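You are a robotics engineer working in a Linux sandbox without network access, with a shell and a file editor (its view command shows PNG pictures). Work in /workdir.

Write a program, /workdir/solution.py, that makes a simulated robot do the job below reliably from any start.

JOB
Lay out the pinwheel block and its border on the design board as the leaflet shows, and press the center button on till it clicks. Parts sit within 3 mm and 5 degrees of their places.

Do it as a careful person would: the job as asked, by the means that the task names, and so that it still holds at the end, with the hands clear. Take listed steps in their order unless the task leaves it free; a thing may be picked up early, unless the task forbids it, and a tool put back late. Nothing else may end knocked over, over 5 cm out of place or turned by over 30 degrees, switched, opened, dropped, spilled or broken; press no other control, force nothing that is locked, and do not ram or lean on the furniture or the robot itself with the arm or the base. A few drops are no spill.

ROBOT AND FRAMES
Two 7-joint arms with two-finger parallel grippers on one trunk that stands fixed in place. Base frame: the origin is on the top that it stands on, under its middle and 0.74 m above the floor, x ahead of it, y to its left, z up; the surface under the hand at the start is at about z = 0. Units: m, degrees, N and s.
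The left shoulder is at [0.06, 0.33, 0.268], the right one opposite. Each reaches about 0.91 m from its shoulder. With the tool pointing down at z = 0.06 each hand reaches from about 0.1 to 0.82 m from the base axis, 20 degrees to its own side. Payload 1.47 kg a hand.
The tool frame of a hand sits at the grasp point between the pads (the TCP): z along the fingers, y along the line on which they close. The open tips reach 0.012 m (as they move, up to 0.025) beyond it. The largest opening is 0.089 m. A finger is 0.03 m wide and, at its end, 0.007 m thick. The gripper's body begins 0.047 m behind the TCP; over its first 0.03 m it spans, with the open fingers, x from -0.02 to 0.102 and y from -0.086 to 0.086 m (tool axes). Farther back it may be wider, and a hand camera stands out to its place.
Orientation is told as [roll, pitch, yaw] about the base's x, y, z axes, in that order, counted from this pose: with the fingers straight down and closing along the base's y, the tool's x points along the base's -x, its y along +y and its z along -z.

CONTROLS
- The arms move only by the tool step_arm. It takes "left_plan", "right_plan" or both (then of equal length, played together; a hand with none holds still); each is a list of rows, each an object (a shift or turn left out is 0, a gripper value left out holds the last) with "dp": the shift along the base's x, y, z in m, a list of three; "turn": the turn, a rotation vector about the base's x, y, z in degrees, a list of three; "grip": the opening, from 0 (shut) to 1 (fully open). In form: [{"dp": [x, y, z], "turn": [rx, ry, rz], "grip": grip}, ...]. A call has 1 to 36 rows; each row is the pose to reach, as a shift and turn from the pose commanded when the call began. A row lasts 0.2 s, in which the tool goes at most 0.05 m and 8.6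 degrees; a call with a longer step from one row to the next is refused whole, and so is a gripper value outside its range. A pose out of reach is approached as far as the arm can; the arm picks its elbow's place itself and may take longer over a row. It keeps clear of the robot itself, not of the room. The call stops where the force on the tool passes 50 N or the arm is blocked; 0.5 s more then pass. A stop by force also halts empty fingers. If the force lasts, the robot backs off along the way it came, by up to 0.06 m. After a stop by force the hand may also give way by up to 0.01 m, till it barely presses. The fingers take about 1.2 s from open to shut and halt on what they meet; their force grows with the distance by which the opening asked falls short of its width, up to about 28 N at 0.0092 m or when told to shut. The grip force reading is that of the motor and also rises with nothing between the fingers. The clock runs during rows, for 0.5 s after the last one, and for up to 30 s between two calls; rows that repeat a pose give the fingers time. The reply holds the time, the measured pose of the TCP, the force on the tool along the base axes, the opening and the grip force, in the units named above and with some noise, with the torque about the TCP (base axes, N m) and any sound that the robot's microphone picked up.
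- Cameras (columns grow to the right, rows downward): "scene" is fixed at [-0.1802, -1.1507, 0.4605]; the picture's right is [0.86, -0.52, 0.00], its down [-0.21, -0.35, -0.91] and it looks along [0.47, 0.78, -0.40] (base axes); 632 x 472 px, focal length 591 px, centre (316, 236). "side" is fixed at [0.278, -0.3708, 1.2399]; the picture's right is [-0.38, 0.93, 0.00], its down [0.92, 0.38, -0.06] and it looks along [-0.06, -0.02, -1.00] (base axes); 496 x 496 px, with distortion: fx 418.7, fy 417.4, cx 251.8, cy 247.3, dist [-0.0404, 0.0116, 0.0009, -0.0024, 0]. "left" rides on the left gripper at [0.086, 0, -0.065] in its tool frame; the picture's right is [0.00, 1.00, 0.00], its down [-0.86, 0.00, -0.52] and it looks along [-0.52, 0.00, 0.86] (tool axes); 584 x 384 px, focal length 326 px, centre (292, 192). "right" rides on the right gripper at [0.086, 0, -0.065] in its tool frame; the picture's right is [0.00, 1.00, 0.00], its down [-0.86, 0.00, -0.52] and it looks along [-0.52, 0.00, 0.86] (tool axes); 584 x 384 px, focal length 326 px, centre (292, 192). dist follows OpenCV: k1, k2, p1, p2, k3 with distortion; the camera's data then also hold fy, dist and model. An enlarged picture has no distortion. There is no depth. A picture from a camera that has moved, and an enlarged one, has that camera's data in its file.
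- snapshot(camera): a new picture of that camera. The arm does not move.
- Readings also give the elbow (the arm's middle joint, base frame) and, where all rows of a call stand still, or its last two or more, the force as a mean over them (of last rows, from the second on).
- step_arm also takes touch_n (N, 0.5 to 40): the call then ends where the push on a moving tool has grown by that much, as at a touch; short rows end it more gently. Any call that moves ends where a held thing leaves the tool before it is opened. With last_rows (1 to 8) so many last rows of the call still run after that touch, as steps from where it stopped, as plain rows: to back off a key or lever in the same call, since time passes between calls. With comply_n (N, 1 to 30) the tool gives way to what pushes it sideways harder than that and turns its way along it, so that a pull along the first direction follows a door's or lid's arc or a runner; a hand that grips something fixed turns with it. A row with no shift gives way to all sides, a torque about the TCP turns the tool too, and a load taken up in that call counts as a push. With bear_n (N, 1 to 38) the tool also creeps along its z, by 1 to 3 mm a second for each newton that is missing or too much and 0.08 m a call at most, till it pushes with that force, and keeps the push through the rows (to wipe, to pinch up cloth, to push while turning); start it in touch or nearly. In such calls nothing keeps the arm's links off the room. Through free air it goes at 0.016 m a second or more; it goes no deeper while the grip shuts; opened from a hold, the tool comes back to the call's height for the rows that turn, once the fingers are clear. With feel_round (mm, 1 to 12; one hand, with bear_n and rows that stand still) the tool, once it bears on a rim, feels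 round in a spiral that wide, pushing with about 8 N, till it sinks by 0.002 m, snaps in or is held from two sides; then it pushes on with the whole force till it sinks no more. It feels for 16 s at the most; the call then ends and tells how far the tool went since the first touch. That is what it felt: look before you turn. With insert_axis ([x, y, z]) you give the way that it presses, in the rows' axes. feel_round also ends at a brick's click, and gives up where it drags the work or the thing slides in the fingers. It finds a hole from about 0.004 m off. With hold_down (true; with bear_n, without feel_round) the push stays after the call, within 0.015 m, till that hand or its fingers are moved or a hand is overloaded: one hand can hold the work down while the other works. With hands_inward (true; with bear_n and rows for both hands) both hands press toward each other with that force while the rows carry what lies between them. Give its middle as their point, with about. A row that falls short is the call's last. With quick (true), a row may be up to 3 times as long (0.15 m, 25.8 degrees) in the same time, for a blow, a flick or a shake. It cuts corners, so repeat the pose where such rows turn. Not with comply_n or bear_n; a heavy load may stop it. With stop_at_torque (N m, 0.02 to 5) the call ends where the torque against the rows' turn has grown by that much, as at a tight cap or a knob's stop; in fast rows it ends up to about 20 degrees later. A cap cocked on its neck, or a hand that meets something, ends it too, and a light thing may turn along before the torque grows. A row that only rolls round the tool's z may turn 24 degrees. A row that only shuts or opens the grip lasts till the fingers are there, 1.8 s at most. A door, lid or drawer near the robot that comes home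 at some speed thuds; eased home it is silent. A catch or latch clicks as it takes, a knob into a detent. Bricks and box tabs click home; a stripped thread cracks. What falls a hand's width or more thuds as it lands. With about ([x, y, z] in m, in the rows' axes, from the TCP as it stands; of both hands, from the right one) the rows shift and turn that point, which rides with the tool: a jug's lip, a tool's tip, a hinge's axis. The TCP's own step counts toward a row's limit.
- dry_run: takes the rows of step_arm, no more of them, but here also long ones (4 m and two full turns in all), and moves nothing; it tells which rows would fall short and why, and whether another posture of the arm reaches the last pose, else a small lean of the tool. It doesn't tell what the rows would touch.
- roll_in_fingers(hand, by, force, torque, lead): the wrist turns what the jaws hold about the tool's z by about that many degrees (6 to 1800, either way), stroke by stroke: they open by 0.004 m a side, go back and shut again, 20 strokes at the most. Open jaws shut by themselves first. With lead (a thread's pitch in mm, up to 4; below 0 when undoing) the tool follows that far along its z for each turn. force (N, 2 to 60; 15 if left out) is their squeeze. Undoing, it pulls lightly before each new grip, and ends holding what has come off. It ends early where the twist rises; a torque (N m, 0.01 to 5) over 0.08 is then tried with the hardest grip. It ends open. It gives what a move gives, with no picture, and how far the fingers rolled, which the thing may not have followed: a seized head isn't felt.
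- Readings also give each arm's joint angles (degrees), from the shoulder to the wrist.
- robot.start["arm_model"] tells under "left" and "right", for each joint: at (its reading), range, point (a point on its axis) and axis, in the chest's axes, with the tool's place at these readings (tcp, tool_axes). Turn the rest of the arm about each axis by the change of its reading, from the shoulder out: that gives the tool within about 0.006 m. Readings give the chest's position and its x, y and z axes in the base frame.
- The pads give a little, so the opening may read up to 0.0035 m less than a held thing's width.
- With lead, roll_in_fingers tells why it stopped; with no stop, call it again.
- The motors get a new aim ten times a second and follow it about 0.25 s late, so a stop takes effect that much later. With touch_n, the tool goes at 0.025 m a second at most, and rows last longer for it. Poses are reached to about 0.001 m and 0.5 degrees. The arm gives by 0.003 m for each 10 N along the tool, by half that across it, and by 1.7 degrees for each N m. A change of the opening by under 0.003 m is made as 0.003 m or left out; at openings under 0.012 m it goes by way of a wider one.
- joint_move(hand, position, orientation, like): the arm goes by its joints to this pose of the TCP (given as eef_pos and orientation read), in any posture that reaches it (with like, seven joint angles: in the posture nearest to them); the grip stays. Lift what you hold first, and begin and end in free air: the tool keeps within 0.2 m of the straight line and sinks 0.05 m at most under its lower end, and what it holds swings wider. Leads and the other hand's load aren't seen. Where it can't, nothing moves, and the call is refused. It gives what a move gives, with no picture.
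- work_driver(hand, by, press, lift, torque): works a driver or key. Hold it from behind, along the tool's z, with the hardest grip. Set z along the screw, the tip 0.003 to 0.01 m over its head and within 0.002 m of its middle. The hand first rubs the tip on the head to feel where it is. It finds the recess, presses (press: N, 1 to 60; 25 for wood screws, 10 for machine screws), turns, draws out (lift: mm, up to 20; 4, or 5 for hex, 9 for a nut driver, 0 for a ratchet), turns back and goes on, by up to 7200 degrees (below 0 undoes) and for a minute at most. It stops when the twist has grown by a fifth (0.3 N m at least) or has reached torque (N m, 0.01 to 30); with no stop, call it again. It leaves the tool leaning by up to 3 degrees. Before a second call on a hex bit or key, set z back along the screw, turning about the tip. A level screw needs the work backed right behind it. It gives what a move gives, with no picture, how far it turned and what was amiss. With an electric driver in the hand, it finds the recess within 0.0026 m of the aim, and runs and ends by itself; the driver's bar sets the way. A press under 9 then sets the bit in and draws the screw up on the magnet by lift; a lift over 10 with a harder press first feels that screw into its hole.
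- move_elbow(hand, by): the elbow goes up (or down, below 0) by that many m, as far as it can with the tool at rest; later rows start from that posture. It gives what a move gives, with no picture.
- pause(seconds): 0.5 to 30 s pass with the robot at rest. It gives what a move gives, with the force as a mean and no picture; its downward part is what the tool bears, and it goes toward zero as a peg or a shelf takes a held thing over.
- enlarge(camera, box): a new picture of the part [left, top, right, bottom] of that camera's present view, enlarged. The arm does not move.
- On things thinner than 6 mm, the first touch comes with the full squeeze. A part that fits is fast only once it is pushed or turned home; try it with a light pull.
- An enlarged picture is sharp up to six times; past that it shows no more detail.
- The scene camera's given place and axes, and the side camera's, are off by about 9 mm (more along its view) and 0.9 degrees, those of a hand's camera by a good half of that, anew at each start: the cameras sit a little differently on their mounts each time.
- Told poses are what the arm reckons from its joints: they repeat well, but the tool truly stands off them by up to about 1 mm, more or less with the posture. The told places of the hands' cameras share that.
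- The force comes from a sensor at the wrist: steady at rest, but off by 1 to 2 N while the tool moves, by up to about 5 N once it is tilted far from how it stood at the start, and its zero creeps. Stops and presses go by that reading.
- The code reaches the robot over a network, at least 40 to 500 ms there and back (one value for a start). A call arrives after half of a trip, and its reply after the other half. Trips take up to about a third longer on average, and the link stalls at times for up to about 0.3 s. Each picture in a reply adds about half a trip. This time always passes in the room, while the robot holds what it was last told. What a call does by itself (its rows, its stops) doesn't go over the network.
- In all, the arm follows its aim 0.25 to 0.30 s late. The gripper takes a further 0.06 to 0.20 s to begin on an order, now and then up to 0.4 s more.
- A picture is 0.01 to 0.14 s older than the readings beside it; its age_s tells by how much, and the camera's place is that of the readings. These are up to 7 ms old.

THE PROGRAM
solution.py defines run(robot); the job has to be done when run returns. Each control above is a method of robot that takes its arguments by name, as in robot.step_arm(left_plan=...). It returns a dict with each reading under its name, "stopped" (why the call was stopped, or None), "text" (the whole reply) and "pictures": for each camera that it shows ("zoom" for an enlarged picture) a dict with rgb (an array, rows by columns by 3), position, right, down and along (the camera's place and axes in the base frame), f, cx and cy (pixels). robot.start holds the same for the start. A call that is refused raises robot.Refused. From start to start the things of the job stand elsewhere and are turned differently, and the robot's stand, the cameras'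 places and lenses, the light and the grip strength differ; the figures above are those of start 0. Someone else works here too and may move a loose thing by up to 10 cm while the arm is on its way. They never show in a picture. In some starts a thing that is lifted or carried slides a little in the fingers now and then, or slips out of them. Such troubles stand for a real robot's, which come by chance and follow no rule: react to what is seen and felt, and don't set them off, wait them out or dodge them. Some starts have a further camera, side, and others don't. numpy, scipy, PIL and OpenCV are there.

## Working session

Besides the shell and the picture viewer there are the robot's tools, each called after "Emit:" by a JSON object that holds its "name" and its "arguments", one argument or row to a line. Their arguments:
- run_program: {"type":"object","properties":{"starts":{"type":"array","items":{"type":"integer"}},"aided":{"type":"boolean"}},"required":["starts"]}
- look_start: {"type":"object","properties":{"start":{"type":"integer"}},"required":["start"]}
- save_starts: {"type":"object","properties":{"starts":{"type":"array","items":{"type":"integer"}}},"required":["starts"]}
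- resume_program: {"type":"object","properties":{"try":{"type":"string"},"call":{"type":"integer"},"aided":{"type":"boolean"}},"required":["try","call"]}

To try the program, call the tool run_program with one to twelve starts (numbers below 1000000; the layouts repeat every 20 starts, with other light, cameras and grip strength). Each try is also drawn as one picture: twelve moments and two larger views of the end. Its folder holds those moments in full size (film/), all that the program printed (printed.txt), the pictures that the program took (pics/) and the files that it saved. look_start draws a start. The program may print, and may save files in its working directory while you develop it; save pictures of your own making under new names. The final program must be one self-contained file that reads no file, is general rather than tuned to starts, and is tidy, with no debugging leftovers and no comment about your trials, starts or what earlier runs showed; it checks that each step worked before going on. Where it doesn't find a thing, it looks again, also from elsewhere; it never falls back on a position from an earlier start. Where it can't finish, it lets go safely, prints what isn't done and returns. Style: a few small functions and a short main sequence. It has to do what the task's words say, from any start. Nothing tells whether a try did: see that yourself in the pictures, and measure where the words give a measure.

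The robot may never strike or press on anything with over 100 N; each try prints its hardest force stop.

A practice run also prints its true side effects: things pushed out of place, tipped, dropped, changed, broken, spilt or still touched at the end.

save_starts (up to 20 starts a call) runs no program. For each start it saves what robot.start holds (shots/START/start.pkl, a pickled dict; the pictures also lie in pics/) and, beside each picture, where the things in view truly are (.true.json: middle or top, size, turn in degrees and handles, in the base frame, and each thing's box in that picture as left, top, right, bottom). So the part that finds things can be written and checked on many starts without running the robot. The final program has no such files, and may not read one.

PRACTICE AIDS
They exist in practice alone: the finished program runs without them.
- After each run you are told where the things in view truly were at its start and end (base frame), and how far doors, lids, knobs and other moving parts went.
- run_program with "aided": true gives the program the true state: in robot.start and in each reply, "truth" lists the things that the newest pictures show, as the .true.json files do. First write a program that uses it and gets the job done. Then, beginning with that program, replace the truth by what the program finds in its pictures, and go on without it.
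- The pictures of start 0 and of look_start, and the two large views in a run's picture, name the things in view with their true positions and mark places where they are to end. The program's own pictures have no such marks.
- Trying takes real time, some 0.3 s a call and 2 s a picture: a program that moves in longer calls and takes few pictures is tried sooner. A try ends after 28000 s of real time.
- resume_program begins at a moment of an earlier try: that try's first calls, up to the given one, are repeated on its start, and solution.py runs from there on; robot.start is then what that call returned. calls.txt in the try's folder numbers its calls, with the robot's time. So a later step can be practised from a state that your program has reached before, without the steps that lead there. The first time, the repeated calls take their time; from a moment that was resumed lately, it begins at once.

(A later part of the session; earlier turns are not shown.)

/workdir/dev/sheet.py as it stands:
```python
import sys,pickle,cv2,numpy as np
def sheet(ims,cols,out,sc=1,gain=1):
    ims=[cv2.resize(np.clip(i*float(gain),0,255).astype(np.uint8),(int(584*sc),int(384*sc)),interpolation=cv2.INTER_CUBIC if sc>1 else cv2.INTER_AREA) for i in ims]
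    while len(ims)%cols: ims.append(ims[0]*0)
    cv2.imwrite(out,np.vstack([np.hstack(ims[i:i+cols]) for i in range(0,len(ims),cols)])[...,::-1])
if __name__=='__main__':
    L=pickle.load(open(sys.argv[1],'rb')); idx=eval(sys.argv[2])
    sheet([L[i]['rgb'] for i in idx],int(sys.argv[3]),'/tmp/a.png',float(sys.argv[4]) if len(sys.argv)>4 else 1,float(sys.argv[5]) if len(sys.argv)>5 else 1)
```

Emit:
{"name": "run_program", "arguments": {
  "starts": [147,146,140,144,148,150,151,153,155,156,157,159]
}}

```text
start 147: the program ran to its end; ended at 812 s after 570 calls; force stops 0; side effects: none; picture: runs/037_start147/film.png
truly, at the start (base frame, m): design board middle [0.275, -0.022, 0.014], turned -86.0 degrees; red triangle patch middle [0.207, 0.201, 0.012], turned -88.0 degrees; red triangle patch middle [0.271, 0.197, 0.012], turned 89.0 degrees; red triangle patch middle [0.379, 0.216, 0.012], turned 54.0 degrees; red triangle patch middle [0.332, 0.479, 0.012], turned -160.0 degrees; black triangle patch middle [0.267, -0.257, 0.012], turned -99.0 degrees; black triangle patch middle [0.061, -0.153, 0.012], turned 74.0 degrees; black triangle patch middle [0.455, -0.269, 0.012], turned 86.0 degrees; black triangle patch middle [0.361, -0.272, 0.012], turned 86.0 degrees; orange border strip middle [0.227, 0.309, 0.012], turned -98.0 degrees; orange border strip middle [0.262, 0.39, 0.012], turned -91.0 degrees; orange border strip middle [0.251, -0.382, 0.012], turned -96.0 degrees; orange border strip middle [0.26, -0.46, 0.012], turned -89.0 degrees; black corner square middle [0.403, 0.324, 0.012], turned 142.0 degrees; black corner square middle [0.582, 0.333, 0.012], turned 110.0 degrees; black corner square middle [0.381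, -0.381, 0.012], turned -70.0 degrees
truly, at the end (base frame, m): design board middle [0.275, -0.023, 0.014], turned -86.0 degrees; red triangle patch middle [0.315, -0.061, 0.021], turned -86.0 degrees; red triangle patch middle [0.237, -0.063, 0.021], turned -176.0 degrees; red triangle patch middle [0.235, 0.015, 0.021], turned 94.0 degrees; red triangle patch middle [0.313, 0.017, 0.021], turned 4.0 degrees; black triangle patch middle [0.317, -0.057, 0.021], turned -86.0 degrees; black triangle patch middle [0.309, 0.02, 0.021], turned 3.0 degrees; black triangle patch middle [0.24, -0.065, 0.021], turned -176.0 degrees; black triangle patch middle [0.232, 0.012, 0.021], turned 94.0 degrees; orange border strip middle [0.268, 0.078, 0.021], turned -86.0 degrees; orange border strip middle [0.376, -0.017, 0.021], turned -177.0 degrees; orange border strip middle [0.281, -0.124, 0.021], turned -86.0 degrees; orange border strip middle [0.174, -0.03, 0.021], turned 4.0 degrees; black corner square middle [0.37, 0.085, 0.021], turned 94.0 degrees; black corner square middle [0.167, 0.072, 0.021], turned 4.0 degrees; black corner square middle [0.383, -0.117, 0.021], turned -86.0 degrees
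Trouble: the red triangle slid in the fingers
Trouble: the part slipped out of the fingers
Done: all parts sit in their places and the button clicked.

start 146: the program ran to its end; ended at 860 s after 607 calls; force stops 0; side effects: none; picture: runs/037_start146/film.png
truly, at the start (base frame, m): design board middle [0.303, -0.342, 0.014], turned -94.0 degrees; red triangle patch middle [0.049, -0.206, 0.012], turned 44.0 degrees; red triangle patch middle [0.247, -0.109, 0.012], turned 127.0 degrees; red triangle patch middle [0.366, -0.08, 0.012], turned -89.0 degrees; red triangle patch middle [0.384, -0.037, 0.012], turned 82.0 degrees; black triangle patch middle [0.234, -0.553, 0.012], turned -75.0 degrees; black triangle patch middle [0.013, -0.467, 0.012], turned 160.0 degrees; black triangle patch middle [0.603, -0.693, 0.012], turned 173.0 degrees; black triangle patch middle [0.344, -0.571, 0.012], turned 67.0 degrees; orange border strip middle [0.227, 0.024, 0.012], turned -95.0 degrees; orange border strip middle [0.202, 0.151, 0.012], turned -76.0 degrees; orange border strip middle [0.131, -0.666, 0.012], turned 85.0 degrees; orange border strip middle [0.261, -0.74, 0.012], turned -89.0 degrees; black corner square middle [0.521, 0.026, 0.012], turned -145.0 degrees; black corner square middle [0.522, 0.186, 0.012], turned 112.0 degrees; black corner square middle [0.436, -0.687, 0.012], turned -104.0 degrees
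truly, at the end (base frame, m): design board middle [0.303, -0.341, 0.014], turned -94.0 degrees; red triangle patch middle [0.268, -0.298, 0.021], turned 86.0 degrees; red triangle patch middle [0.347, -0.307, 0.021], turned -5.0 degrees; red triangle patch middle [0.338, -0.385, 0.021], turned -94.0 degrees; red triangle patch middle [0.26, -0.376, 0.021], turned 176.0 degrees; black triangle patch middle [0.263, -0.379, 0.021], turned 175.0 degrees; black triangle patch middle [0.341, -0.383, 0.021], turned -94.0 degrees; black triangle patch middle [0.344, -0.304, 0.021], turned -4.0 degrees; black triangle patch middle [0.266, -0.301, 0.021], turned 86.0 degrees; orange border strip middle [0.405, -0.35, 0.021], turned -4.0 degrees; orange border strip middle [0.311, -0.24, 0.021], turned 86.0 degrees; orange border strip middle [0.296, -0.442, 0.021], turned 86.0 degrees; orange border strip middle [0.202, -0.333, 0.021], turned -5.0 degrees; black corner square middle [0.195, -0.436, 0.021], turned -94.0 degrees; black corner square middle [0.209, -0.232, 0.021], turned -94.0 degrees; black corner square middle [0.412, -0.248, 0.021], turned -94.0 degrees
Trouble: the orange strip slid in the fingers
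Trouble: the part slipped out of the fingers
Done: all parts sit in their places and the button clicked.

start 140: the program ran to its end; ended at 628 s after 462 calls; force stops 0; side effects: none; picture: runs/037_start140/film.png
truly, at the start (base frame, m): design board middle [0.306, -0.274, 0.014], turned -87.0 degrees; red triangle patch middle [0.131, -0.058, 0.012], turned -164.0 degrees; red triangle patch middle [0.274, -0.05, 0.012], turned 79.0 degrees; red triangle patch middle [0.383, -0.065, 0.012], turned -73.0 degrees; red triangle patch middle [0.451, -0.028, 0.012], turned 98.0 degrees; black triangle patch middle [0.297, -0.484, 0.012], turned -68.0 degrees; black triangle patch middle [0.175, -0.507, 0.012], turned 94.0 degrees; black triangle patch middle [0.477, -0.497, 0.012], turned -103.0 degrees; black triangle patch middle [0.397, -0.521, 0.012], turned 86.0 degrees; orange border strip middle [0.3, 0.054, 0.012], turned -97.0 degrees; orange border strip middle [0.352, 0.19, 0.012], turned 163.0 degrees; orange border strip middle [0.312, -0.627, 0.012], turned -91.0 degrees; orange border strip middle [0.123, -0.698, 0.012], turned -99.0 degrees; black corner square middle [0.421, 0.057, 0.012], turned -85.0 degrees; black corner square middle [0.553, 0.138, 0.012], turned 89.0 degrees; black corner square middle [0.485, -0.697, 0.012], turned -23.0 degrees
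truly, at the end (base frame, m): design board middle [0.306, -0.274, 0.014], turned -87.0 degrees; red triangle patch middle [0.346, -0.312, 0.021], turned -87.0 degrees; red triangle patch middle [0.267, -0.235, 0.021], turned 93.0 degrees; red triangle patch middle [0.345, -0.233, 0.021], turned 3.0 degrees; red triangle patch middle [0.268, -0.313, 0.021], turned -177.0 degrees; black triangle patch middle [0.343, -0.231, 0.021], turned 3.0 degrees; black triangle patch middle [0.27, -0.316, 0.021], turned -177.0 degrees; black triangle patch middle [0.349, -0.309, 0.021], turned -87.0 degrees; black triangle patch middle [0.264, -0.238, 0.021], turned 93.0 degrees; orange border strip middle [0.302, -0.172, 0.021], turned -87.0 degrees; orange border strip middle [0.408, -0.268, 0.021], turned -177.0 degrees; orange border strip middle [0.311, -0.375, 0.021], turned -87.0 degrees; orange border strip middle [0.205, -0.278, 0.021], turned -177.0 degrees; black corner square middle [0.403, -0.167, 0.021], turned -87.0 degrees; black corner square middle [0.199, -0.177, 0.021], turned 2.0 degrees; black corner square middle [0.413, -0.37, 0.021], turned 3.0 degrees
Done: all parts sit in their places and the button clicked.

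start 144: the program ran to its end; ended at 678 s after 482 calls; force stops 0; side effects: none; picture: runs/037_start144/film.png
truly, at the start (base frame, m): design board middle [0.376, 0.002, 0.014], turned -93.0 degrees; red triangle patch middle [0.174, 0.217, 0.012], turned -75.0 degrees; red triangle patch middle [0.308, 0.227, 0.012], turned 82.0 degrees; red triangle patch middle [0.432, 0.217, 0.012], turned -97.0 degrees; red triangle patch middle [0.442, 0.219, 0.012], turned 79.0 degrees; black triangle patch middle [0.278, -0.2, 0.012], turned -85.0 degrees; black triangle patch middle [0.297, -0.234, 0.012], turned 88.0 degrees; black triangle patch middle [0.43, -0.206, 0.012], turned -101.0 degrees; black triangle patch middle [0.398, -0.26, 0.012], turned 103.0 degrees; orange border strip middle [0.331, 0.354, 0.012], turned -88.0 degrees; orange border strip middle [0.245, 0.502, 0.012], turned 5.0 degrees; orange border strip middle [0.263, -0.318, 0.012], turned -92.0 degrees; orange border strip middle [0.256, -0.39, 0.012], turned -90.0 degrees; black corner square middle [0.468, 0.413, 0.012], turned -14.0 degrees; black corner square middle [0.374, 0.501, 0.012], turned -81.0 degrees; black corner square middle [0.418, -0.374, 0.012], turned 27.0 degrees
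truly, at the end (base frame, m): design board middle [0.375, 0.002, 0.014], turned -93.0 degrees; red triangle patch middle [0.334, -0.034, 0.021], turned 177.0 degrees; red triangle patch middle [0.34, 0.044, 0.021], turned 87.0 degrees; red triangle patch middle [0.412, -0.04, 0.021], turned -93.0 degrees; red triangle patch middle [0.418, 0.038, 0.021], turned -3.0 degrees; black triangle patch middle [0.415, 0.04, 0.021], turned -3.0 degrees; black triangle patch middle [0.337, 0.041, 0.021], turned 87.0 degrees; black triangle patch middle [0.415, -0.039, 0.021], turned -93.0 degrees; black triangle patch middle [0.336, -0.036, 0.021], turned 177.0 degrees; orange border strip middle [0.381, 0.103, 0.021], turned -93.0 degrees; orange border strip middle [0.274, 0.006, 0.021], turned -3.0 degrees; orange border strip middle [0.477, -0.003, 0.021], turned -2.0 degrees; orange border strip middle [0.37, -0.1, 0.021], turned -93.0 degrees; black corner square middle [0.279, 0.109, 0.021], turned -3.0 degrees; black corner square middle [0.482, 0.098, 0.021], turned -3.0 degrees; black corner square middle [0.269, -0.094, 0.021], turned -3.0 degrees
Done: all parts sit in their places and the button clicked.

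start 148: the program ran to its end; ended at 818 s after 578 calls; force stops 0; side effects: none; picture: runs/037_start148/film.png
truly, at the start (base frame, m): design board middle [0.256, 0.062, 0.014], turned -88.0 degrees; red triangle patch middle [0.193, 0.286, 0.012], turned -105.0 degrees; red triangle patch middle [0.26, 0.31, 0.012], turned 94.0 degrees; red triangle patch middle [0.356, 0.296, 0.012], turned -90.0 degrees; red triangle patch middle [0.378, 0.343, 0.012], turned 113.0 degrees; black triangle patch middle [0.274, -0.165, 0.012], turned -98.0 degrees; black triangle patch middle [0.153, -0.211, 0.012], turned -142.0 degrees; black triangle patch middle [0.532, -0.209, 0.012], turned -78.0 degrees; black triangle patch middle [0.392, -0.155, 0.012], turned 86.0 degrees; orange border strip middle [0.188, 0.409, 0.012], turned -104.0 degrees; orange border strip middle [0.219, 0.55, 0.012], turned -121.0 degrees; orange border strip middle [0.349, -0.258, 0.012], turned -90.0 degrees; orange border strip middle [0.238, -0.353, 0.012], turned -76.0 degrees; black corner square middle [0.512, 0.471, 0.012], turned -74.0 degrees; black corner square middle [0.407, 0.559, 0.012], turned 111.0 degrees; black corner square middle [0.547, -0.32, 0.012], turned -70.0 degrees
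truly, at the end (base frame, m): design board middle [0.256, 0.061, 0.014], turned -88.0 degrees; red triangle patch middle [0.217, 0.022, 0.021], turned -178.0 degrees; red triangle patch middle [0.295, 0.101, 0.021], turned 2.0 degrees; red triangle patch middle [0.295, 0.023, 0.021], turned -88.0 degrees; red triangle patch middle [0.216, 0.101, 0.021], turned 92.0 degrees; black triangle patch middle [0.22, 0.019, 0.021], turned -178.0 degrees; black triangle patch middle [0.297, 0.025, 0.021], turned -88.0 degrees; black triangle patch middle [0.292, 0.104, 0.021], turned 2.0 degrees; black triangle patch middle [0.214, 0.097, 0.021], turned 92.0 degrees; orange border strip middle [0.357, 0.065, 0.021], turned -178.0 degrees; orange border strip middle [0.252, 0.162, 0.021], turned -88.0 degrees; orange border strip middle [0.155, 0.057, 0.021], turned 2.0 degrees; orange border strip middle [0.26, -0.04, 0.021], turned 92.0 degrees; black corner square middle [0.353, 0.166, 0.021], turned -88.0 degrees; black corner square middle [0.15, 0.159, 0.021], turned 92.0 degrees; black corner square middle [0.361, -0.037, 0.021], turned -88.0 degrees
Trouble: the black triangle slid in the fingers
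Trouble: the part slipped out of the fingers
Done: all parts sit in their places and the button clicked.

start 150: the program ran to its end; ended at 2141 s after 1330 calls; force stops 0; side effects: none; picture: runs/037_start150/film.png
truly, at the start (base frame, m): design board middle [0.367, 0.01, 0.014], turned -85.0 degrees; red triangle patch middle [0.108, 0.194, 0.012], turned 116.0 degrees; red triangle patch middle [0.319, 0.236, 0.012], turned 97.0 degrees; red triangle patch middle [0.441, 0.231, 0.012], turned -63.0 degrees; red triangle patch middle [0.459, 0.269, 0.012], turned 78.0 degrees; black triangle patch middle [0.285, -0.223, 0.012], turned -105.0 degrees; black triangle patch middle [0.131, -0.203, 0.012], turned -150.0 degrees; black triangle patch middle [0.439, -0.22, 0.012], turned -107.0 degrees; black triangle patch middle [0.404, -0.25, 0.012], turned 87.0 degrees; orange border strip middle [0.296, 0.363, 0.012], turned -89.0 degrees; orange border strip middle [0.308, 0.439, 0.012], turned -94.0 degrees; orange border strip middle [0.268, -0.331, 0.012], turned -99.0 degrees; orange border strip middle [0.308, -0.412, 0.012], turned -86.0 degrees; black corner square middle [0.421, 0.516, 0.012], turned 103.0 degrees; black corner square middle [0.475, 0.393, 0.012], turned -118.0 degrees; black corner square middle [0.436, -0.342, 0.012], turned 2.0 degrees
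truly, at the end (base frame, m): design board middle [0.367, 0.009, 0.014], turned -85.0 degrees; red triangle patch middle [0.33, -0.031, 0.021], turned -175.0 degrees; red triangle patch middle [0.327, 0.046, 0.021], turned 95.0 degrees; red triangle patch middle [0.408, -0.028, 0.021], turned -85.0 degrees; red triangle patch middle [0.405, 0.05, 0.021], turned 4.0 degrees; black triangle patch middle [0.401, 0.052, 0.021], turned 5.0 degrees; black triangle patch middle [0.333, -0.034, 0.021], turned -175.0 degrees; black triangle patch middle [0.411, -0.026, 0.021], turned -85.0 degrees; black triangle patch middle [0.324, 0.043, 0.021], turned 95.0 degrees; orange border strip middle [0.359, 0.111, 0.021], turned -86.0 degrees; orange border strip middle [0.468, 0.017, 0.021], turned -176.0 degrees; orange border strip middle [0.266, 0.001, 0.021], turned 4.0 degrees; orange border strip middle [0.375, -0.092, 0.021], turned -85.0 degrees; black corner square middle [0.258, 0.102, 0.021], turned 95.0 degrees; black corner square middle [0.46, 0.118, 0.021], turned -85.0 degrees; black corner square middle [0.274, -0.1, 0.021], turned 5.0 degrees
Trouble: the orange strip slid in the fingers
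Trouble: the black square slid in the fingers
Trouble: the button is not in the fingers as meant
Trouble: the board is no longer where it was
Trouble: the board is no longer where it was
Trouble: the board is no longer where it was
Trouble: the board is no longer where it was
Trouble: the board is no longer where it was
Trouble: the board is no longer where it was
Trouble: the board is no longer where it was
Trouble: the board is no longer where it was
Trouble: the board is no longer where it was
Not done: 1 x button not laid, the button has not clicked

start 151: the program ran to its end; ended at 1103 s after 717 calls; force stops 0; side effects: none; picture: runs/037_start151/film.png
truly, at the start (base frame, m): design board middle [0.306, -0.19, 0.014], turned -84.0 degrees; red triangle patch middle [0.138, 0.052, 0.012], turned 62.0 degrees; red triangle patch middle [0.244, 0.064, 0.012], turned 85.0 degrees; red triangle patch middle [0.376, 0.035, 0.012], turned -109.0 degrees; red triangle patch middle [0.446, 0.063, 0.012], turned 90.0 degrees; black triangle patch middle [0.307, -0.4, 0.012], turned -94.0 degrees; black triangle patch middle [0.154, -0.448, 0.012], turned -121.0 degrees; black triangle patch middle [0.444, -0.421, 0.012], turned -81.0 degrees; black triangle patch middle [0.433, -0.443, 0.012], turned 96.0 degrees; orange border strip middle [0.341, 0.164, 0.012], turned -107.0 degrees; orange border strip middle [0.239, 0.284, 0.012], turned -97.0 degrees; orange border strip middle [0.307, -0.535, 0.012], turned -95.0 degrees; orange border strip middle [0.206, -0.622, 0.012], turned -100.0 degrees; black corner square middle [0.548, 0.192, 0.012], turned -117.0 degrees; black corner square middle [0.567, 0.278, 0.012], turned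 131.0 degrees; black corner square middle [0.468, -0.535, 0.012], turned 5.0 degrees
truly, at the end (base frame, m): design board middle [0.305, -0.19, 0.014], turned -84.0 degrees; red triangle patch middle [0.342, -0.149, 0.021], turned 6.0 degrees; red triangle patch middle [0.269, -0.231, 0.021], turned -174.0 degrees; red triangle patch middle [0.347, -0.227, 0.021], turned -84.0 degrees; red triangle patch middle [0.263, -0.153, 0.021], turned 96.0 degrees; black triangle patch middle [0.272, -0.234, 0.021], turned -175.0 degrees; black triangle patch middle [0.35, -0.224, 0.021], turned -84.0 degrees; black triangle patch middle [0.339, -0.145, 0.021], turned 6.0 degrees; black triangle patch middle [0.261, -0.156, 0.021], turned 96.0 degrees; orange border strip middle [0.205, -0.201, 0.021], turned 6.0 degrees; orange border strip middle [0.296, -0.089, 0.021], turned 96.0 degrees; orange border strip middle [0.407, -0.18, 0.021], turned -174.0 degrees; orange border strip middle [0.316, -0.291, 0.021], turned -84.0 degrees; black corner square middle [0.396, -0.079, 0.021], turned -174.0 degrees; black corner square middle [0.194, -0.099, 0.021], turned 96.0 degrees; black corner square middle [0.417, -0.281, 0.021], turned 5.0 degrees
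Trouble: the fingers missed the red triangle
Trouble: the red triangle slid in the fingers
Trouble: the black square slid in the fingers
Trouble: the black square slid in the fingers
Done: all parts sit in their places and the button clicked.

start 153: the program ran to its end; ended at 803 s after 545 calls; force stops 0; side effects: none; picture: runs/037_start153/film.png
truly, at the start (base frame, m): design board middle [0.3, 0.02, 0.014], turned -87.0 degrees; red triangle patch middle [0.323, 0.233, 0.012], turned -93.0 degrees; red triangle patch middle [0.306, 0.263, 0.012], turned 90.0 degrees; red triangle patch middle [0.438, 0.232, 0.012], turned -87.0 degrees; red triangle patch middle [0.446, 0.263, 0.012], turned 90.0 degrees; black triangle patch middle [0.302, -0.198, 0.012], turned -88.0 degrees; black triangle patch middle [0.135, -0.203, 0.012], turned 179.0 degrees; black triangle patch middle [0.627, -0.308, 0.012], turned 154.0 degrees; black triangle patch middle [0.404, -0.23, 0.012], turned 94.0 degrees; orange border strip middle [0.323, 0.34, 0.012], turned -88.0 degrees; orange border strip middle [0.216, 0.458, 0.012], turned -52.0 degrees; orange border strip middle [0.214, -0.312, 0.012], turned -105.0 degrees; orange border strip middle [0.247, -0.416, 0.012], turned -88.0 degrees; black corner square middle [0.39, 0.532, 0.012], turned 145.0 degrees; black corner square middle [0.632, 0.396, 0.012], turned 92.0 degrees; black corner square middle [0.507, -0.26, 0.012], turned 165.0 degrees
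truly, at the end (base frame, m): design board middle [0.3, 0.02, 0.014], turned -87.0 degrees; red triangle patch middle [0.34, -0.019, 0.021], turned -87.0 degrees; red triangle patch middle [0.338, 0.06, 0.021], turned 3.0 degrees; red triangle patch middle [0.261, -0.019, 0.021], turned -177.0 degrees; red triangle patch middle [0.26, 0.059, 0.021], turned 93.0 degrees; black triangle patch middle [0.341, -0.015, 0.021], turned -87.0 degrees; black triangle patch middle [0.336, 0.063, 0.021], turned 3.0 degrees; black triangle patch middle [0.264, -0.022, 0.021], turned -177.0 degrees; black triangle patch middle [0.258, 0.056, 0.021], turned 93.0 degrees; orange border strip middle [0.304, -0.082, 0.021], turned -87.0 degrees; orange border strip middle [0.295, 0.122, 0.021], turned -87.0 degrees; orange border strip middle [0.401, 0.025, 0.021], turned 3.0 degrees; orange border strip middle [0.199, 0.016, 0.021], turned 3.0 degrees; black corner square middle [0.396, 0.126, 0.021], turned 3.0 degrees; black corner square middle [0.194, 0.116, 0.021], turned 3.0 degrees; black corner square middle [0.406, -0.076, 0.021], turned -178.0 degrees
Trouble: the fingers missed the red triangle
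Trouble: the orange strip slid in the fingers
Trouble: the black square slid in the fingers
Done: all parts sit in their places and the button clicked.

start 155: the program ran to its end; ended at 742 s after 495 calls; force stops 0; side effects: none; picture: runs/037_start155/film.png
truly, at the start (base frame, m): design board middle [0.316, -0.001, 0.014], turned -91.0 degrees; red triangle patch middle [0.25, 0.251, 0.012], turned -83.0 degrees; red triangle patch middle [0.322, 0.263, 0.012], turned 90.0 degrees; red triangle patch middle [0.431, 0.229, 0.012], turned -102.0 degrees; red triangle patch middle [0.428, 0.263, 0.012], turned 96.0 degrees; black triangle patch middle [0.284, -0.208, 0.012], turned -74.0 degrees; black triangle patch middle [0.232, -0.241, 0.012], turned 91.0 degrees; black triangle patch middle [0.524, -0.204, 0.012], turned 39.0 degrees; black triangle patch middle [0.402, -0.221, 0.012], turned 79.0 degrees; orange border strip middle [0.332, 0.349, 0.012], turned -95.0 degrees; orange border strip middle [0.241, 0.496, 0.012], turned -99.0 degrees; orange border strip middle [0.229, -0.329, 0.012], turned -90.0 degrees; orange border strip middle [0.265, -0.411, 0.012], turned -92.0 degrees; black corner square middle [0.572, 0.417, 0.012], turned 7.0 degrees; black corner square middle [0.467, 0.442, 0.012], turned 141.0 degrees; black corner square middle [0.435, -0.336, 0.012], turned -108.0 degrees
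truly, at the end (base frame, m): design board middle [0.316, -0.001, 0.014], turned -91.0 degrees; red triangle patch middle [0.276, -0.039, 0.021], turned 179.0 degrees; red triangle patch middle [0.358, 0.035, 0.021], turned 0.0 degrees; red triangle patch middle [0.354, -0.043, 0.021], turned -91.0 degrees; red triangle patch middle [0.279, 0.04, 0.021], turned 90.0 degrees; black triangle patch middle [0.357, -0.04, 0.021], turned -91.0 degrees; black triangle patch middle [0.276, 0.037, 0.021], turned 89.0 degrees; black triangle patch middle [0.356, 0.039, 0.021], turned -1.0 degrees; black triangle patch middle [0.278, -0.041, 0.021], turned 179.0 degrees; orange border strip middle [0.317, 0.1, 0.021], turned -91.0 degrees; orange border strip middle [0.215, 0.0, 0.021], turned 180.0 degrees; orange border strip middle [0.418, -0.002, 0.021], turned 179.0 degrees; orange border strip middle [0.315, -0.103, 0.021], turned -90.0 degrees; black corner square middle [0.419, 0.099, 0.021], turned 0.0 degrees; black corner square middle [0.215, 0.101, 0.021], turned 89.0 degrees; black corner square middle [0.214, -0.102, 0.021], turned -91.0 degrees
Trouble: the fingers missed the black triangle
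Trouble: the black triangle slid in the fingers
Trouble: the button slid in the fingers
Done: all parts sit in their places and the button clicked.

start 156: the program ran to its end; ended at 814 s after 601 calls; force stops 0; side effects: none; picture: runs/037_start156/film.png
truly, at the start (base frame, m): design board middle [0.34, -0.091, 0.014], turned -86.0 degrees; red triangle patch middle [0.174, 0.13, 0.012], turned 170.0 degrees; red triangle patch middle [0.285, 0.143, 0.012], turned 121.0 degrees; red triangle patch middle [0.582, 0.359, 0.012], turned -53.0 degrees; red triangle patch middle [0.409, 0.17, 0.012], turned 103.0 degrees; black triangle patch middle [0.318, -0.304, 0.012], turned -89.0 degrees; black triangle patch middle [0.207, -0.31, 0.012], turned 160.0 degrees; black triangle patch middle [0.491, -0.335, 0.012], turned -78.0 degrees; black triangle patch middle [0.415, -0.331, 0.012], turned 90.0 degrees; orange border strip middle [0.29, 0.278, 0.012], turned -84.0 degrees; orange border strip middle [0.203, 0.426, 0.012], turned -86.0 degrees; orange border strip middle [0.177, -0.428, 0.012], turned -100.0 degrees; orange border strip middle [0.364, -0.504, 0.012], turned -88.0 degrees; black corner square middle [0.464, 0.419, 0.012], turned 38.0 degrees; black corner square middle [0.435, 0.277, 0.012], turned 10.0 degrees; black corner square middle [0.361, -0.412, 0.012], turned -89.0 degrees
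truly, at the end (base frame, m): design board middle [0.339, -0.091, 0.014], turned -86.0 degrees; red triangle patch middle [0.299, -0.053, 0.021], turned 94.0 degrees; red triangle patch middle [0.301, -0.131, 0.021], turned -176.0 degrees; red triangle patch middle [0.38, -0.129, 0.021], turned -86.0 degrees; red triangle patch middle [0.376, -0.05, 0.021], turned 4.0 degrees; black triangle patch middle [0.382, -0.125, 0.021], turned -86.0 degrees; black triangle patch middle [0.304, -0.134, 0.021], turned -176.0 degrees; black triangle patch middle [0.373, -0.047, 0.021], turned 4.0 degrees; black triangle patch middle [0.295, -0.056, 0.021], turned 94.0 degrees; orange border strip middle [0.238, -0.099, 0.021], turned -176.0 degrees; orange border strip middle [0.331, 0.01, 0.021], turned 95.0 degrees; orange border strip middle [0.439, -0.083, 0.021], turned -176.0 degrees; orange border strip middle [0.346, -0.192, 0.021], turned -86.0 degrees; black corner square middle [0.23, 0.002, 0.021], turned 4.0 degrees; black corner square middle [0.432, 0.018, 0.021], turned 4.0 degrees; black corner square middle [0.448, -0.184, 0.021], turned -86.0 degrees
Trouble: the part slipped out of the fingers
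Trouble: the orange strip slid in the fingers
Trouble: the black square slid in the fingers
Done: all parts sit in their places and the button clicked.

start 157: the program ran to its end; ended at 756 s after 555 calls; force stops 0; side effects: none; picture: runs/037_start157/film.png
truly, at the start (base frame, m): design board middle [0.273, -0.044, 0.014], turned -84.0 degrees; red triangle patch middle [0.072, 0.212, 0.012], turned -5.0 degrees; red triangle patch middle [0.217, 0.17, 0.012], turned 90.0 degrees; red triangle patch middle [0.387, 0.183, 0.012], turned -87.0 degrees; red triangle patch middle [0.592, 0.393, 0.012], turned -138.0 degrees; black triangle patch middle [0.238, -0.271, 0.012], turned -93.0 degrees; black triangle patch middle [0.234, -0.282, 0.012], turned 80.0 degrees; black triangle patch middle [0.414, -0.273, 0.012], turned -99.0 degrees; black triangle patch middle [0.347, -0.277, 0.012], turned 73.0 degrees; orange border strip middle [0.248, 0.288, 0.012], turned -90.0 degrees; orange border strip middle [0.207, 0.424, 0.012], turned 64.0 degrees; orange border strip middle [0.27, -0.372, 0.012], turned -91.0 degrees; orange border strip middle [0.244, -0.46, 0.012], turned -85.0 degrees; black corner square middle [0.48, 0.363, 0.012], turned -73.0 degrees; black corner square middle [0.374, 0.365, 0.012], turned 35.0 degrees; black corner square middle [0.615, -0.305, 0.012], turned -158.0 degrees
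truly, at the end (base frame, m): design board middle [0.273, -0.042, 0.014], turned -85.0 degrees; red triangle patch middle [0.315, -0.079, 0.021], turned -84.0 degrees; red triangle patch middle [0.31, 0.0, 0.021], turned 6.0 degrees; red triangle patch middle [0.236, -0.083, 0.021], turned -175.0 degrees; red triangle patch middle [0.232, -0.006, 0.021], turned 96.0 degrees; black triangle patch middle [0.24, -0.086, 0.021], turned -175.0 degrees; black triangle patch middle [0.307, 0.001, 0.021], turned 6.0 degrees; black triangle patch middle [0.317, -0.076, 0.021], turned -84.0 degrees; black triangle patch middle [0.229, -0.008, 0.021], turned 95.0 degrees; orange border strip middle [0.263, 0.059, 0.021], turned -84.0 degrees; orange border strip middle [0.282, -0.143, 0.021], turned -84.0 degrees; orange border strip middle [0.374, -0.032, 0.021], turned 6.0 degrees; orange border strip middle [0.173, -0.052, 0.021], turned 6.0 degrees; black corner square middle [0.364, 0.068, 0.021], turned -84.0 degrees; black corner square middle [0.163, 0.049, 0.021], turned 6.0 degrees; black corner square middle [0.182, -0.152, 0.021], turned -174.0 degrees
Trouble: the fingers missed the red triangle
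Trouble: there is no clear way for the arm
Done: all parts sit in their places and the button clicked.

start 159: the program ran to its end; ended at 1259 s after 684 calls; force stops 0; side effects: none; picture: runs/037_start159/film.png
truly, at the start (base frame, m): design board middle [0.317, 0.071, 0.014], turned -83.0 degrees; red triangle patch middle [0.207, 0.289, 0.012], turned -112.0 degrees; red triangle patch middle [0.239, 0.332, 0.012], turned 88.0 degrees; red triangle patch middle [0.362, 0.322, 0.012], turned -90.0 degrees; red triangle patch middle [0.423, 0.325, 0.012], turned 103.0 degrees; black triangle patch middle [0.286, -0.14, 0.012], turned -87.0 degrees; black triangle patch middle [0.102, -0.159, 0.012], turned -16.0 degrees; black triangle patch middle [0.434, -0.154, 0.012], turned -81.0 degrees; black triangle patch middle [0.587, -0.279, 0.012], turned 40.0 degrees; orange border strip middle [0.171, 0.415, 0.012], turned -88.0 degrees; orange border strip middle [0.551, 0.495, 0.012], turned -26.0 degrees; orange border strip middle [0.296, -0.258, 0.012], turned -113.0 degrees; orange border strip middle [0.223, -0.364, 0.012], turned 93.0 degrees; black corner square middle [0.32, 0.494, 0.012], turned -177.0 degrees; black corner square middle [0.231, 0.534, 0.012], turned 166.0 degrees; black corner square middle [0.554, -0.168, 0.012], turned 125.0 degrees
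truly, at the end (base frame, m): design board middle [0.317, 0.071, 0.014], turned -83.0 degrees; red triangle patch middle [0.359, 0.035, 0.021], turned -83.0 degrees; red triangle patch middle [0.353, 0.113, 0.021], turned 7.0 degrees; red triangle patch middle [0.282, 0.029, 0.021], turned -173.0 degrees; red triangle patch middle [0.275, 0.107, 0.021], turned 97.0 degrees; black triangle patch middle [0.362, 0.038, 0.021], turned -83.0 degrees; black triangle patch middle [0.285, 0.027, 0.021], turned -173.0 degrees; black triangle patch middle [0.35, 0.115, 0.021], turned 6.0 degrees; black triangle patch middle [0.272, 0.104, 0.021], turned 97.0 degrees; orange border strip middle [0.329, -0.03, 0.021], turned -83.0 degrees; orange border strip middle [0.418, 0.083, 0.021], turned 7.0 degrees; orange border strip middle [0.216, 0.06, 0.021], turned -173.0 degrees; orange border strip middle [0.305, 0.172, 0.021], turned -83.0 degrees; black corner square middle [0.204, 0.16, 0.021], turned 96.0 degrees; black corner square middle [0.406, 0.184, 0.021], turned 96.0 degrees; black corner square middle [0.43, -0.018, 0.021], turned 97.0 degrees
Trouble: the fingers missed the red triangle
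Trouble: the board is no longer where it was
Trouble: the orange strip slid in the fingers
Done: all parts sit in their places and the button clicked.
```

View /workdir/runs/037_start150/film.png

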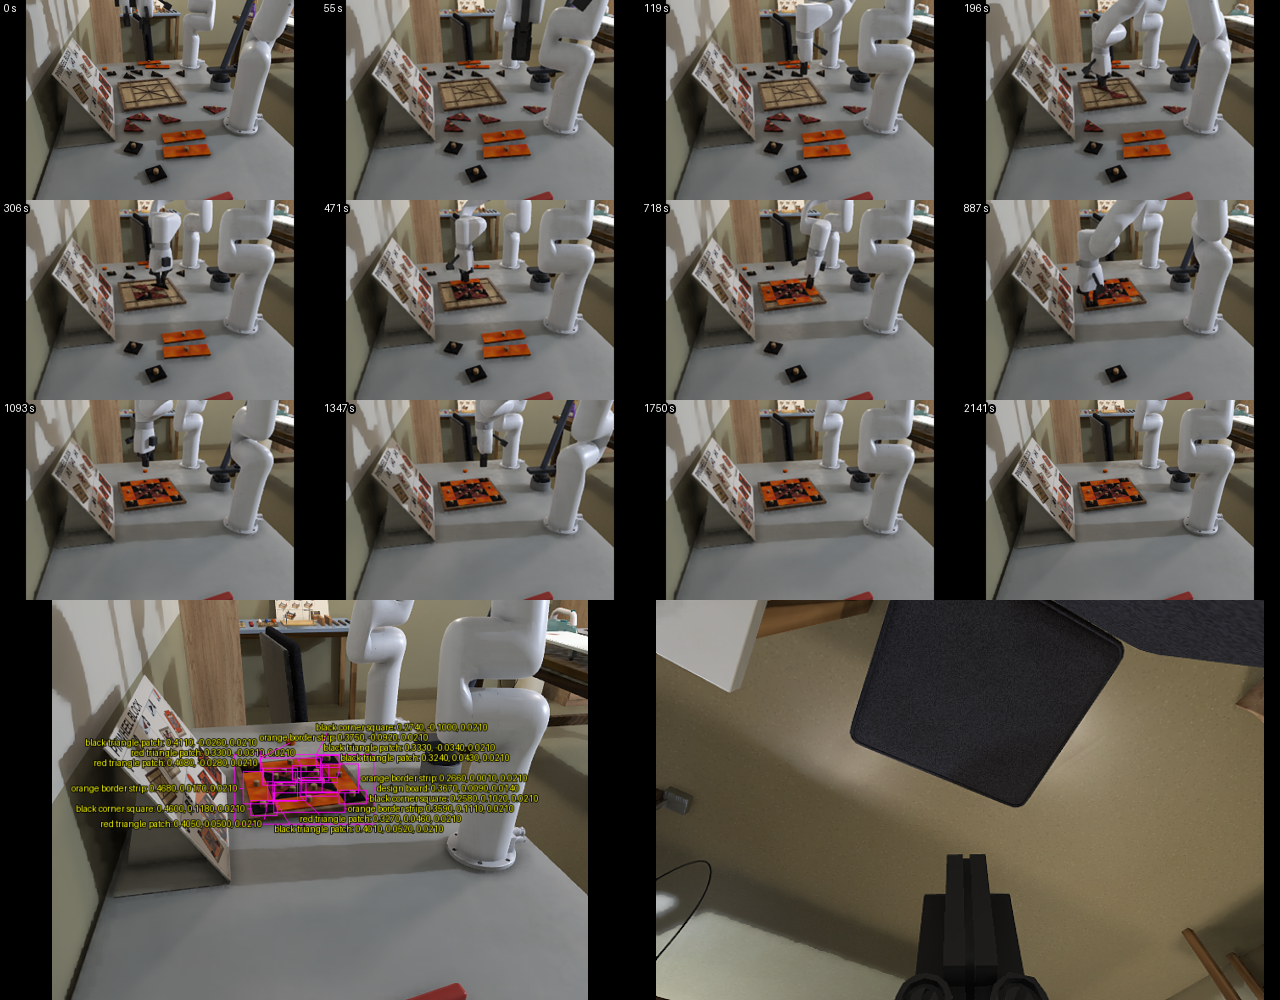

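```bash
cd /workdir; ls runs/037_start150/pics/*.png | wc -l; cat dev/pics.py; head -c 600 runs/037_start150/calls.txt; grep -n snapshot runs/037_start150/calls.txt | awk '{print NR-1": "$0}' | cut -c1-110 | sed -n '85,135p'
```

```text
278
import sys,glob,cv2,numpy as np
sys.path.insert(0,'dev')
from sheet import sheet
d=sys.argv[1]; F=sorted((f for f in glob.glob(d+'/pics/*.png') if not f.split('/')[-1].startswith('000')),key=lambda f:int(f.split('/')[-1].split('_')[0]))
idx=eval(sys.argv[2]); ims=[]
for i in idx:
    f=F[i]; im=cv2.imread(f)[...,::-1].copy(); im=np.clip(im*(float(sys.argv[5]) if len(sys.argv)>5 else 1.2),0,255).astype(np.uint8); cv2.putText(im,'%d %s'%(i%len(F),f.split('/')[-1][:-4]),(5,375),0,0.7,(0,255,255),2); ims.append(im)
sheet(ims,int(sys.argv[3]),'/tmp/a.png',float(sys.argv[4]) if len(sys.argv)>4 else 1)
1 1.5 s step_arm
2 2.9 s step_arm
3 6.1 s joint_move
4 12.4 s joint_move
5 13.9 s step_arm
6 15.1 s pause
7 15.3 s snapshot
8 18.7 s step_arm
9 21.6 s step_arm
10 22.8 s pause
11 23.0 s snapshot
12 26.7 s step_arm
13 27.9 s pause
14 28.1 s snapshot
15 31.0 s step_arm
16 32.2 s pause
17 32.4 s snapshot
18 36.1 s step_arm
19 37.3 s pause
20 37.5 s snapshot
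21 40.8 s step_arm
22 44.0 s step_arm
23 45.2 s pause
24 45.4 s snapshot
25 48.6 s joint_move
26 54.6 s joint_move
27 56.0 s step_arm
28 57.2 s pause
29 57.4 s snapshot
30 60.8 s step_arm
31 63.7 s step_arm
32 64.9 s pause
33 65.1 s snapshot
384: 477:477 683.0 s snapshot
85: 487:487 694.5 s snapshot
86: 495:495 703.3 s snapshot
87: 505:505 714.8 s snapshot
88: 513:513 723.8 s snapshot
89: 521:521 732.9 s snapshot
90: 531:531 744.1 s snapshot
91: 539:539 753.0 s snapshot
92: 547:547 762.1 s snapshot
93: 558:558 775.5 s snapshot
94: 561:561 781.0 s snapshot
95: 566:566 787.2 s snapshot
96: 570:570 792.6 s snapshot
97: 577:577 801.0 s snapshot
98: 580:580 805.7 s snapshot
99: 585:585 812.0 s snapshot
100: 589:589 816.6 s snapshot
101: 598:598 830.3 s snapshot
102: 603:603 836.6 s snapshot
103: 607:607 843.3 s snapshot
104: 618:618 856.5 s snapshot
105: 624:624 869.3 s snapshot
106: 629:629 875.6 s snapshot
107: 633:633 881.2 s snapshot
108: 640:640 889.7 s snapshot
109: 643:643 894.5 s snapshot
110: 648:648 900.9 s snapshot
111: 652:652 907.0 s snapshot
112: 659:659 915.5 s snapshot
113: 662:662 919.0 s snapshot
114: 665:665 925.4 s snapshot
115: 668:668 930.6 s snapshot
116: 674:674 943.3 s snapshot
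117: 679:679 949.7 s snapshot
118: 684:684 957.7 s snapshot
119: 688:688 965.3 s snapshot
120: 691:691 970.7 s snapshot
121: 694:694 975.1 s snapshot
122: 699:699 981.5 s snapshot
123: 703:703 987.9 s snapshot
124: 714:714 1011.8 s snapshot
125: 718:718 1019.6 s snapshot
126: 721:721 1024.5 s snapshot
127: 724:724 1028.8 s snapshot
128: 727:727 1033.7 s snapshot
129: 731:731 1041.5 s snapshot
130: 736:736 1053.6 s snapshot
131: 740:740 1061.3 s snapshot
132: 743:743 1066.4 s snapshot
133: 746:746 1070.8 s snapshot
134: 749:749 1075.7 s snapshot
```

```bash
cd /workdir && python3 dev/pics.py runs/037_start150 "range(112,142)" 5 0.68
```

```text
(no output)
```

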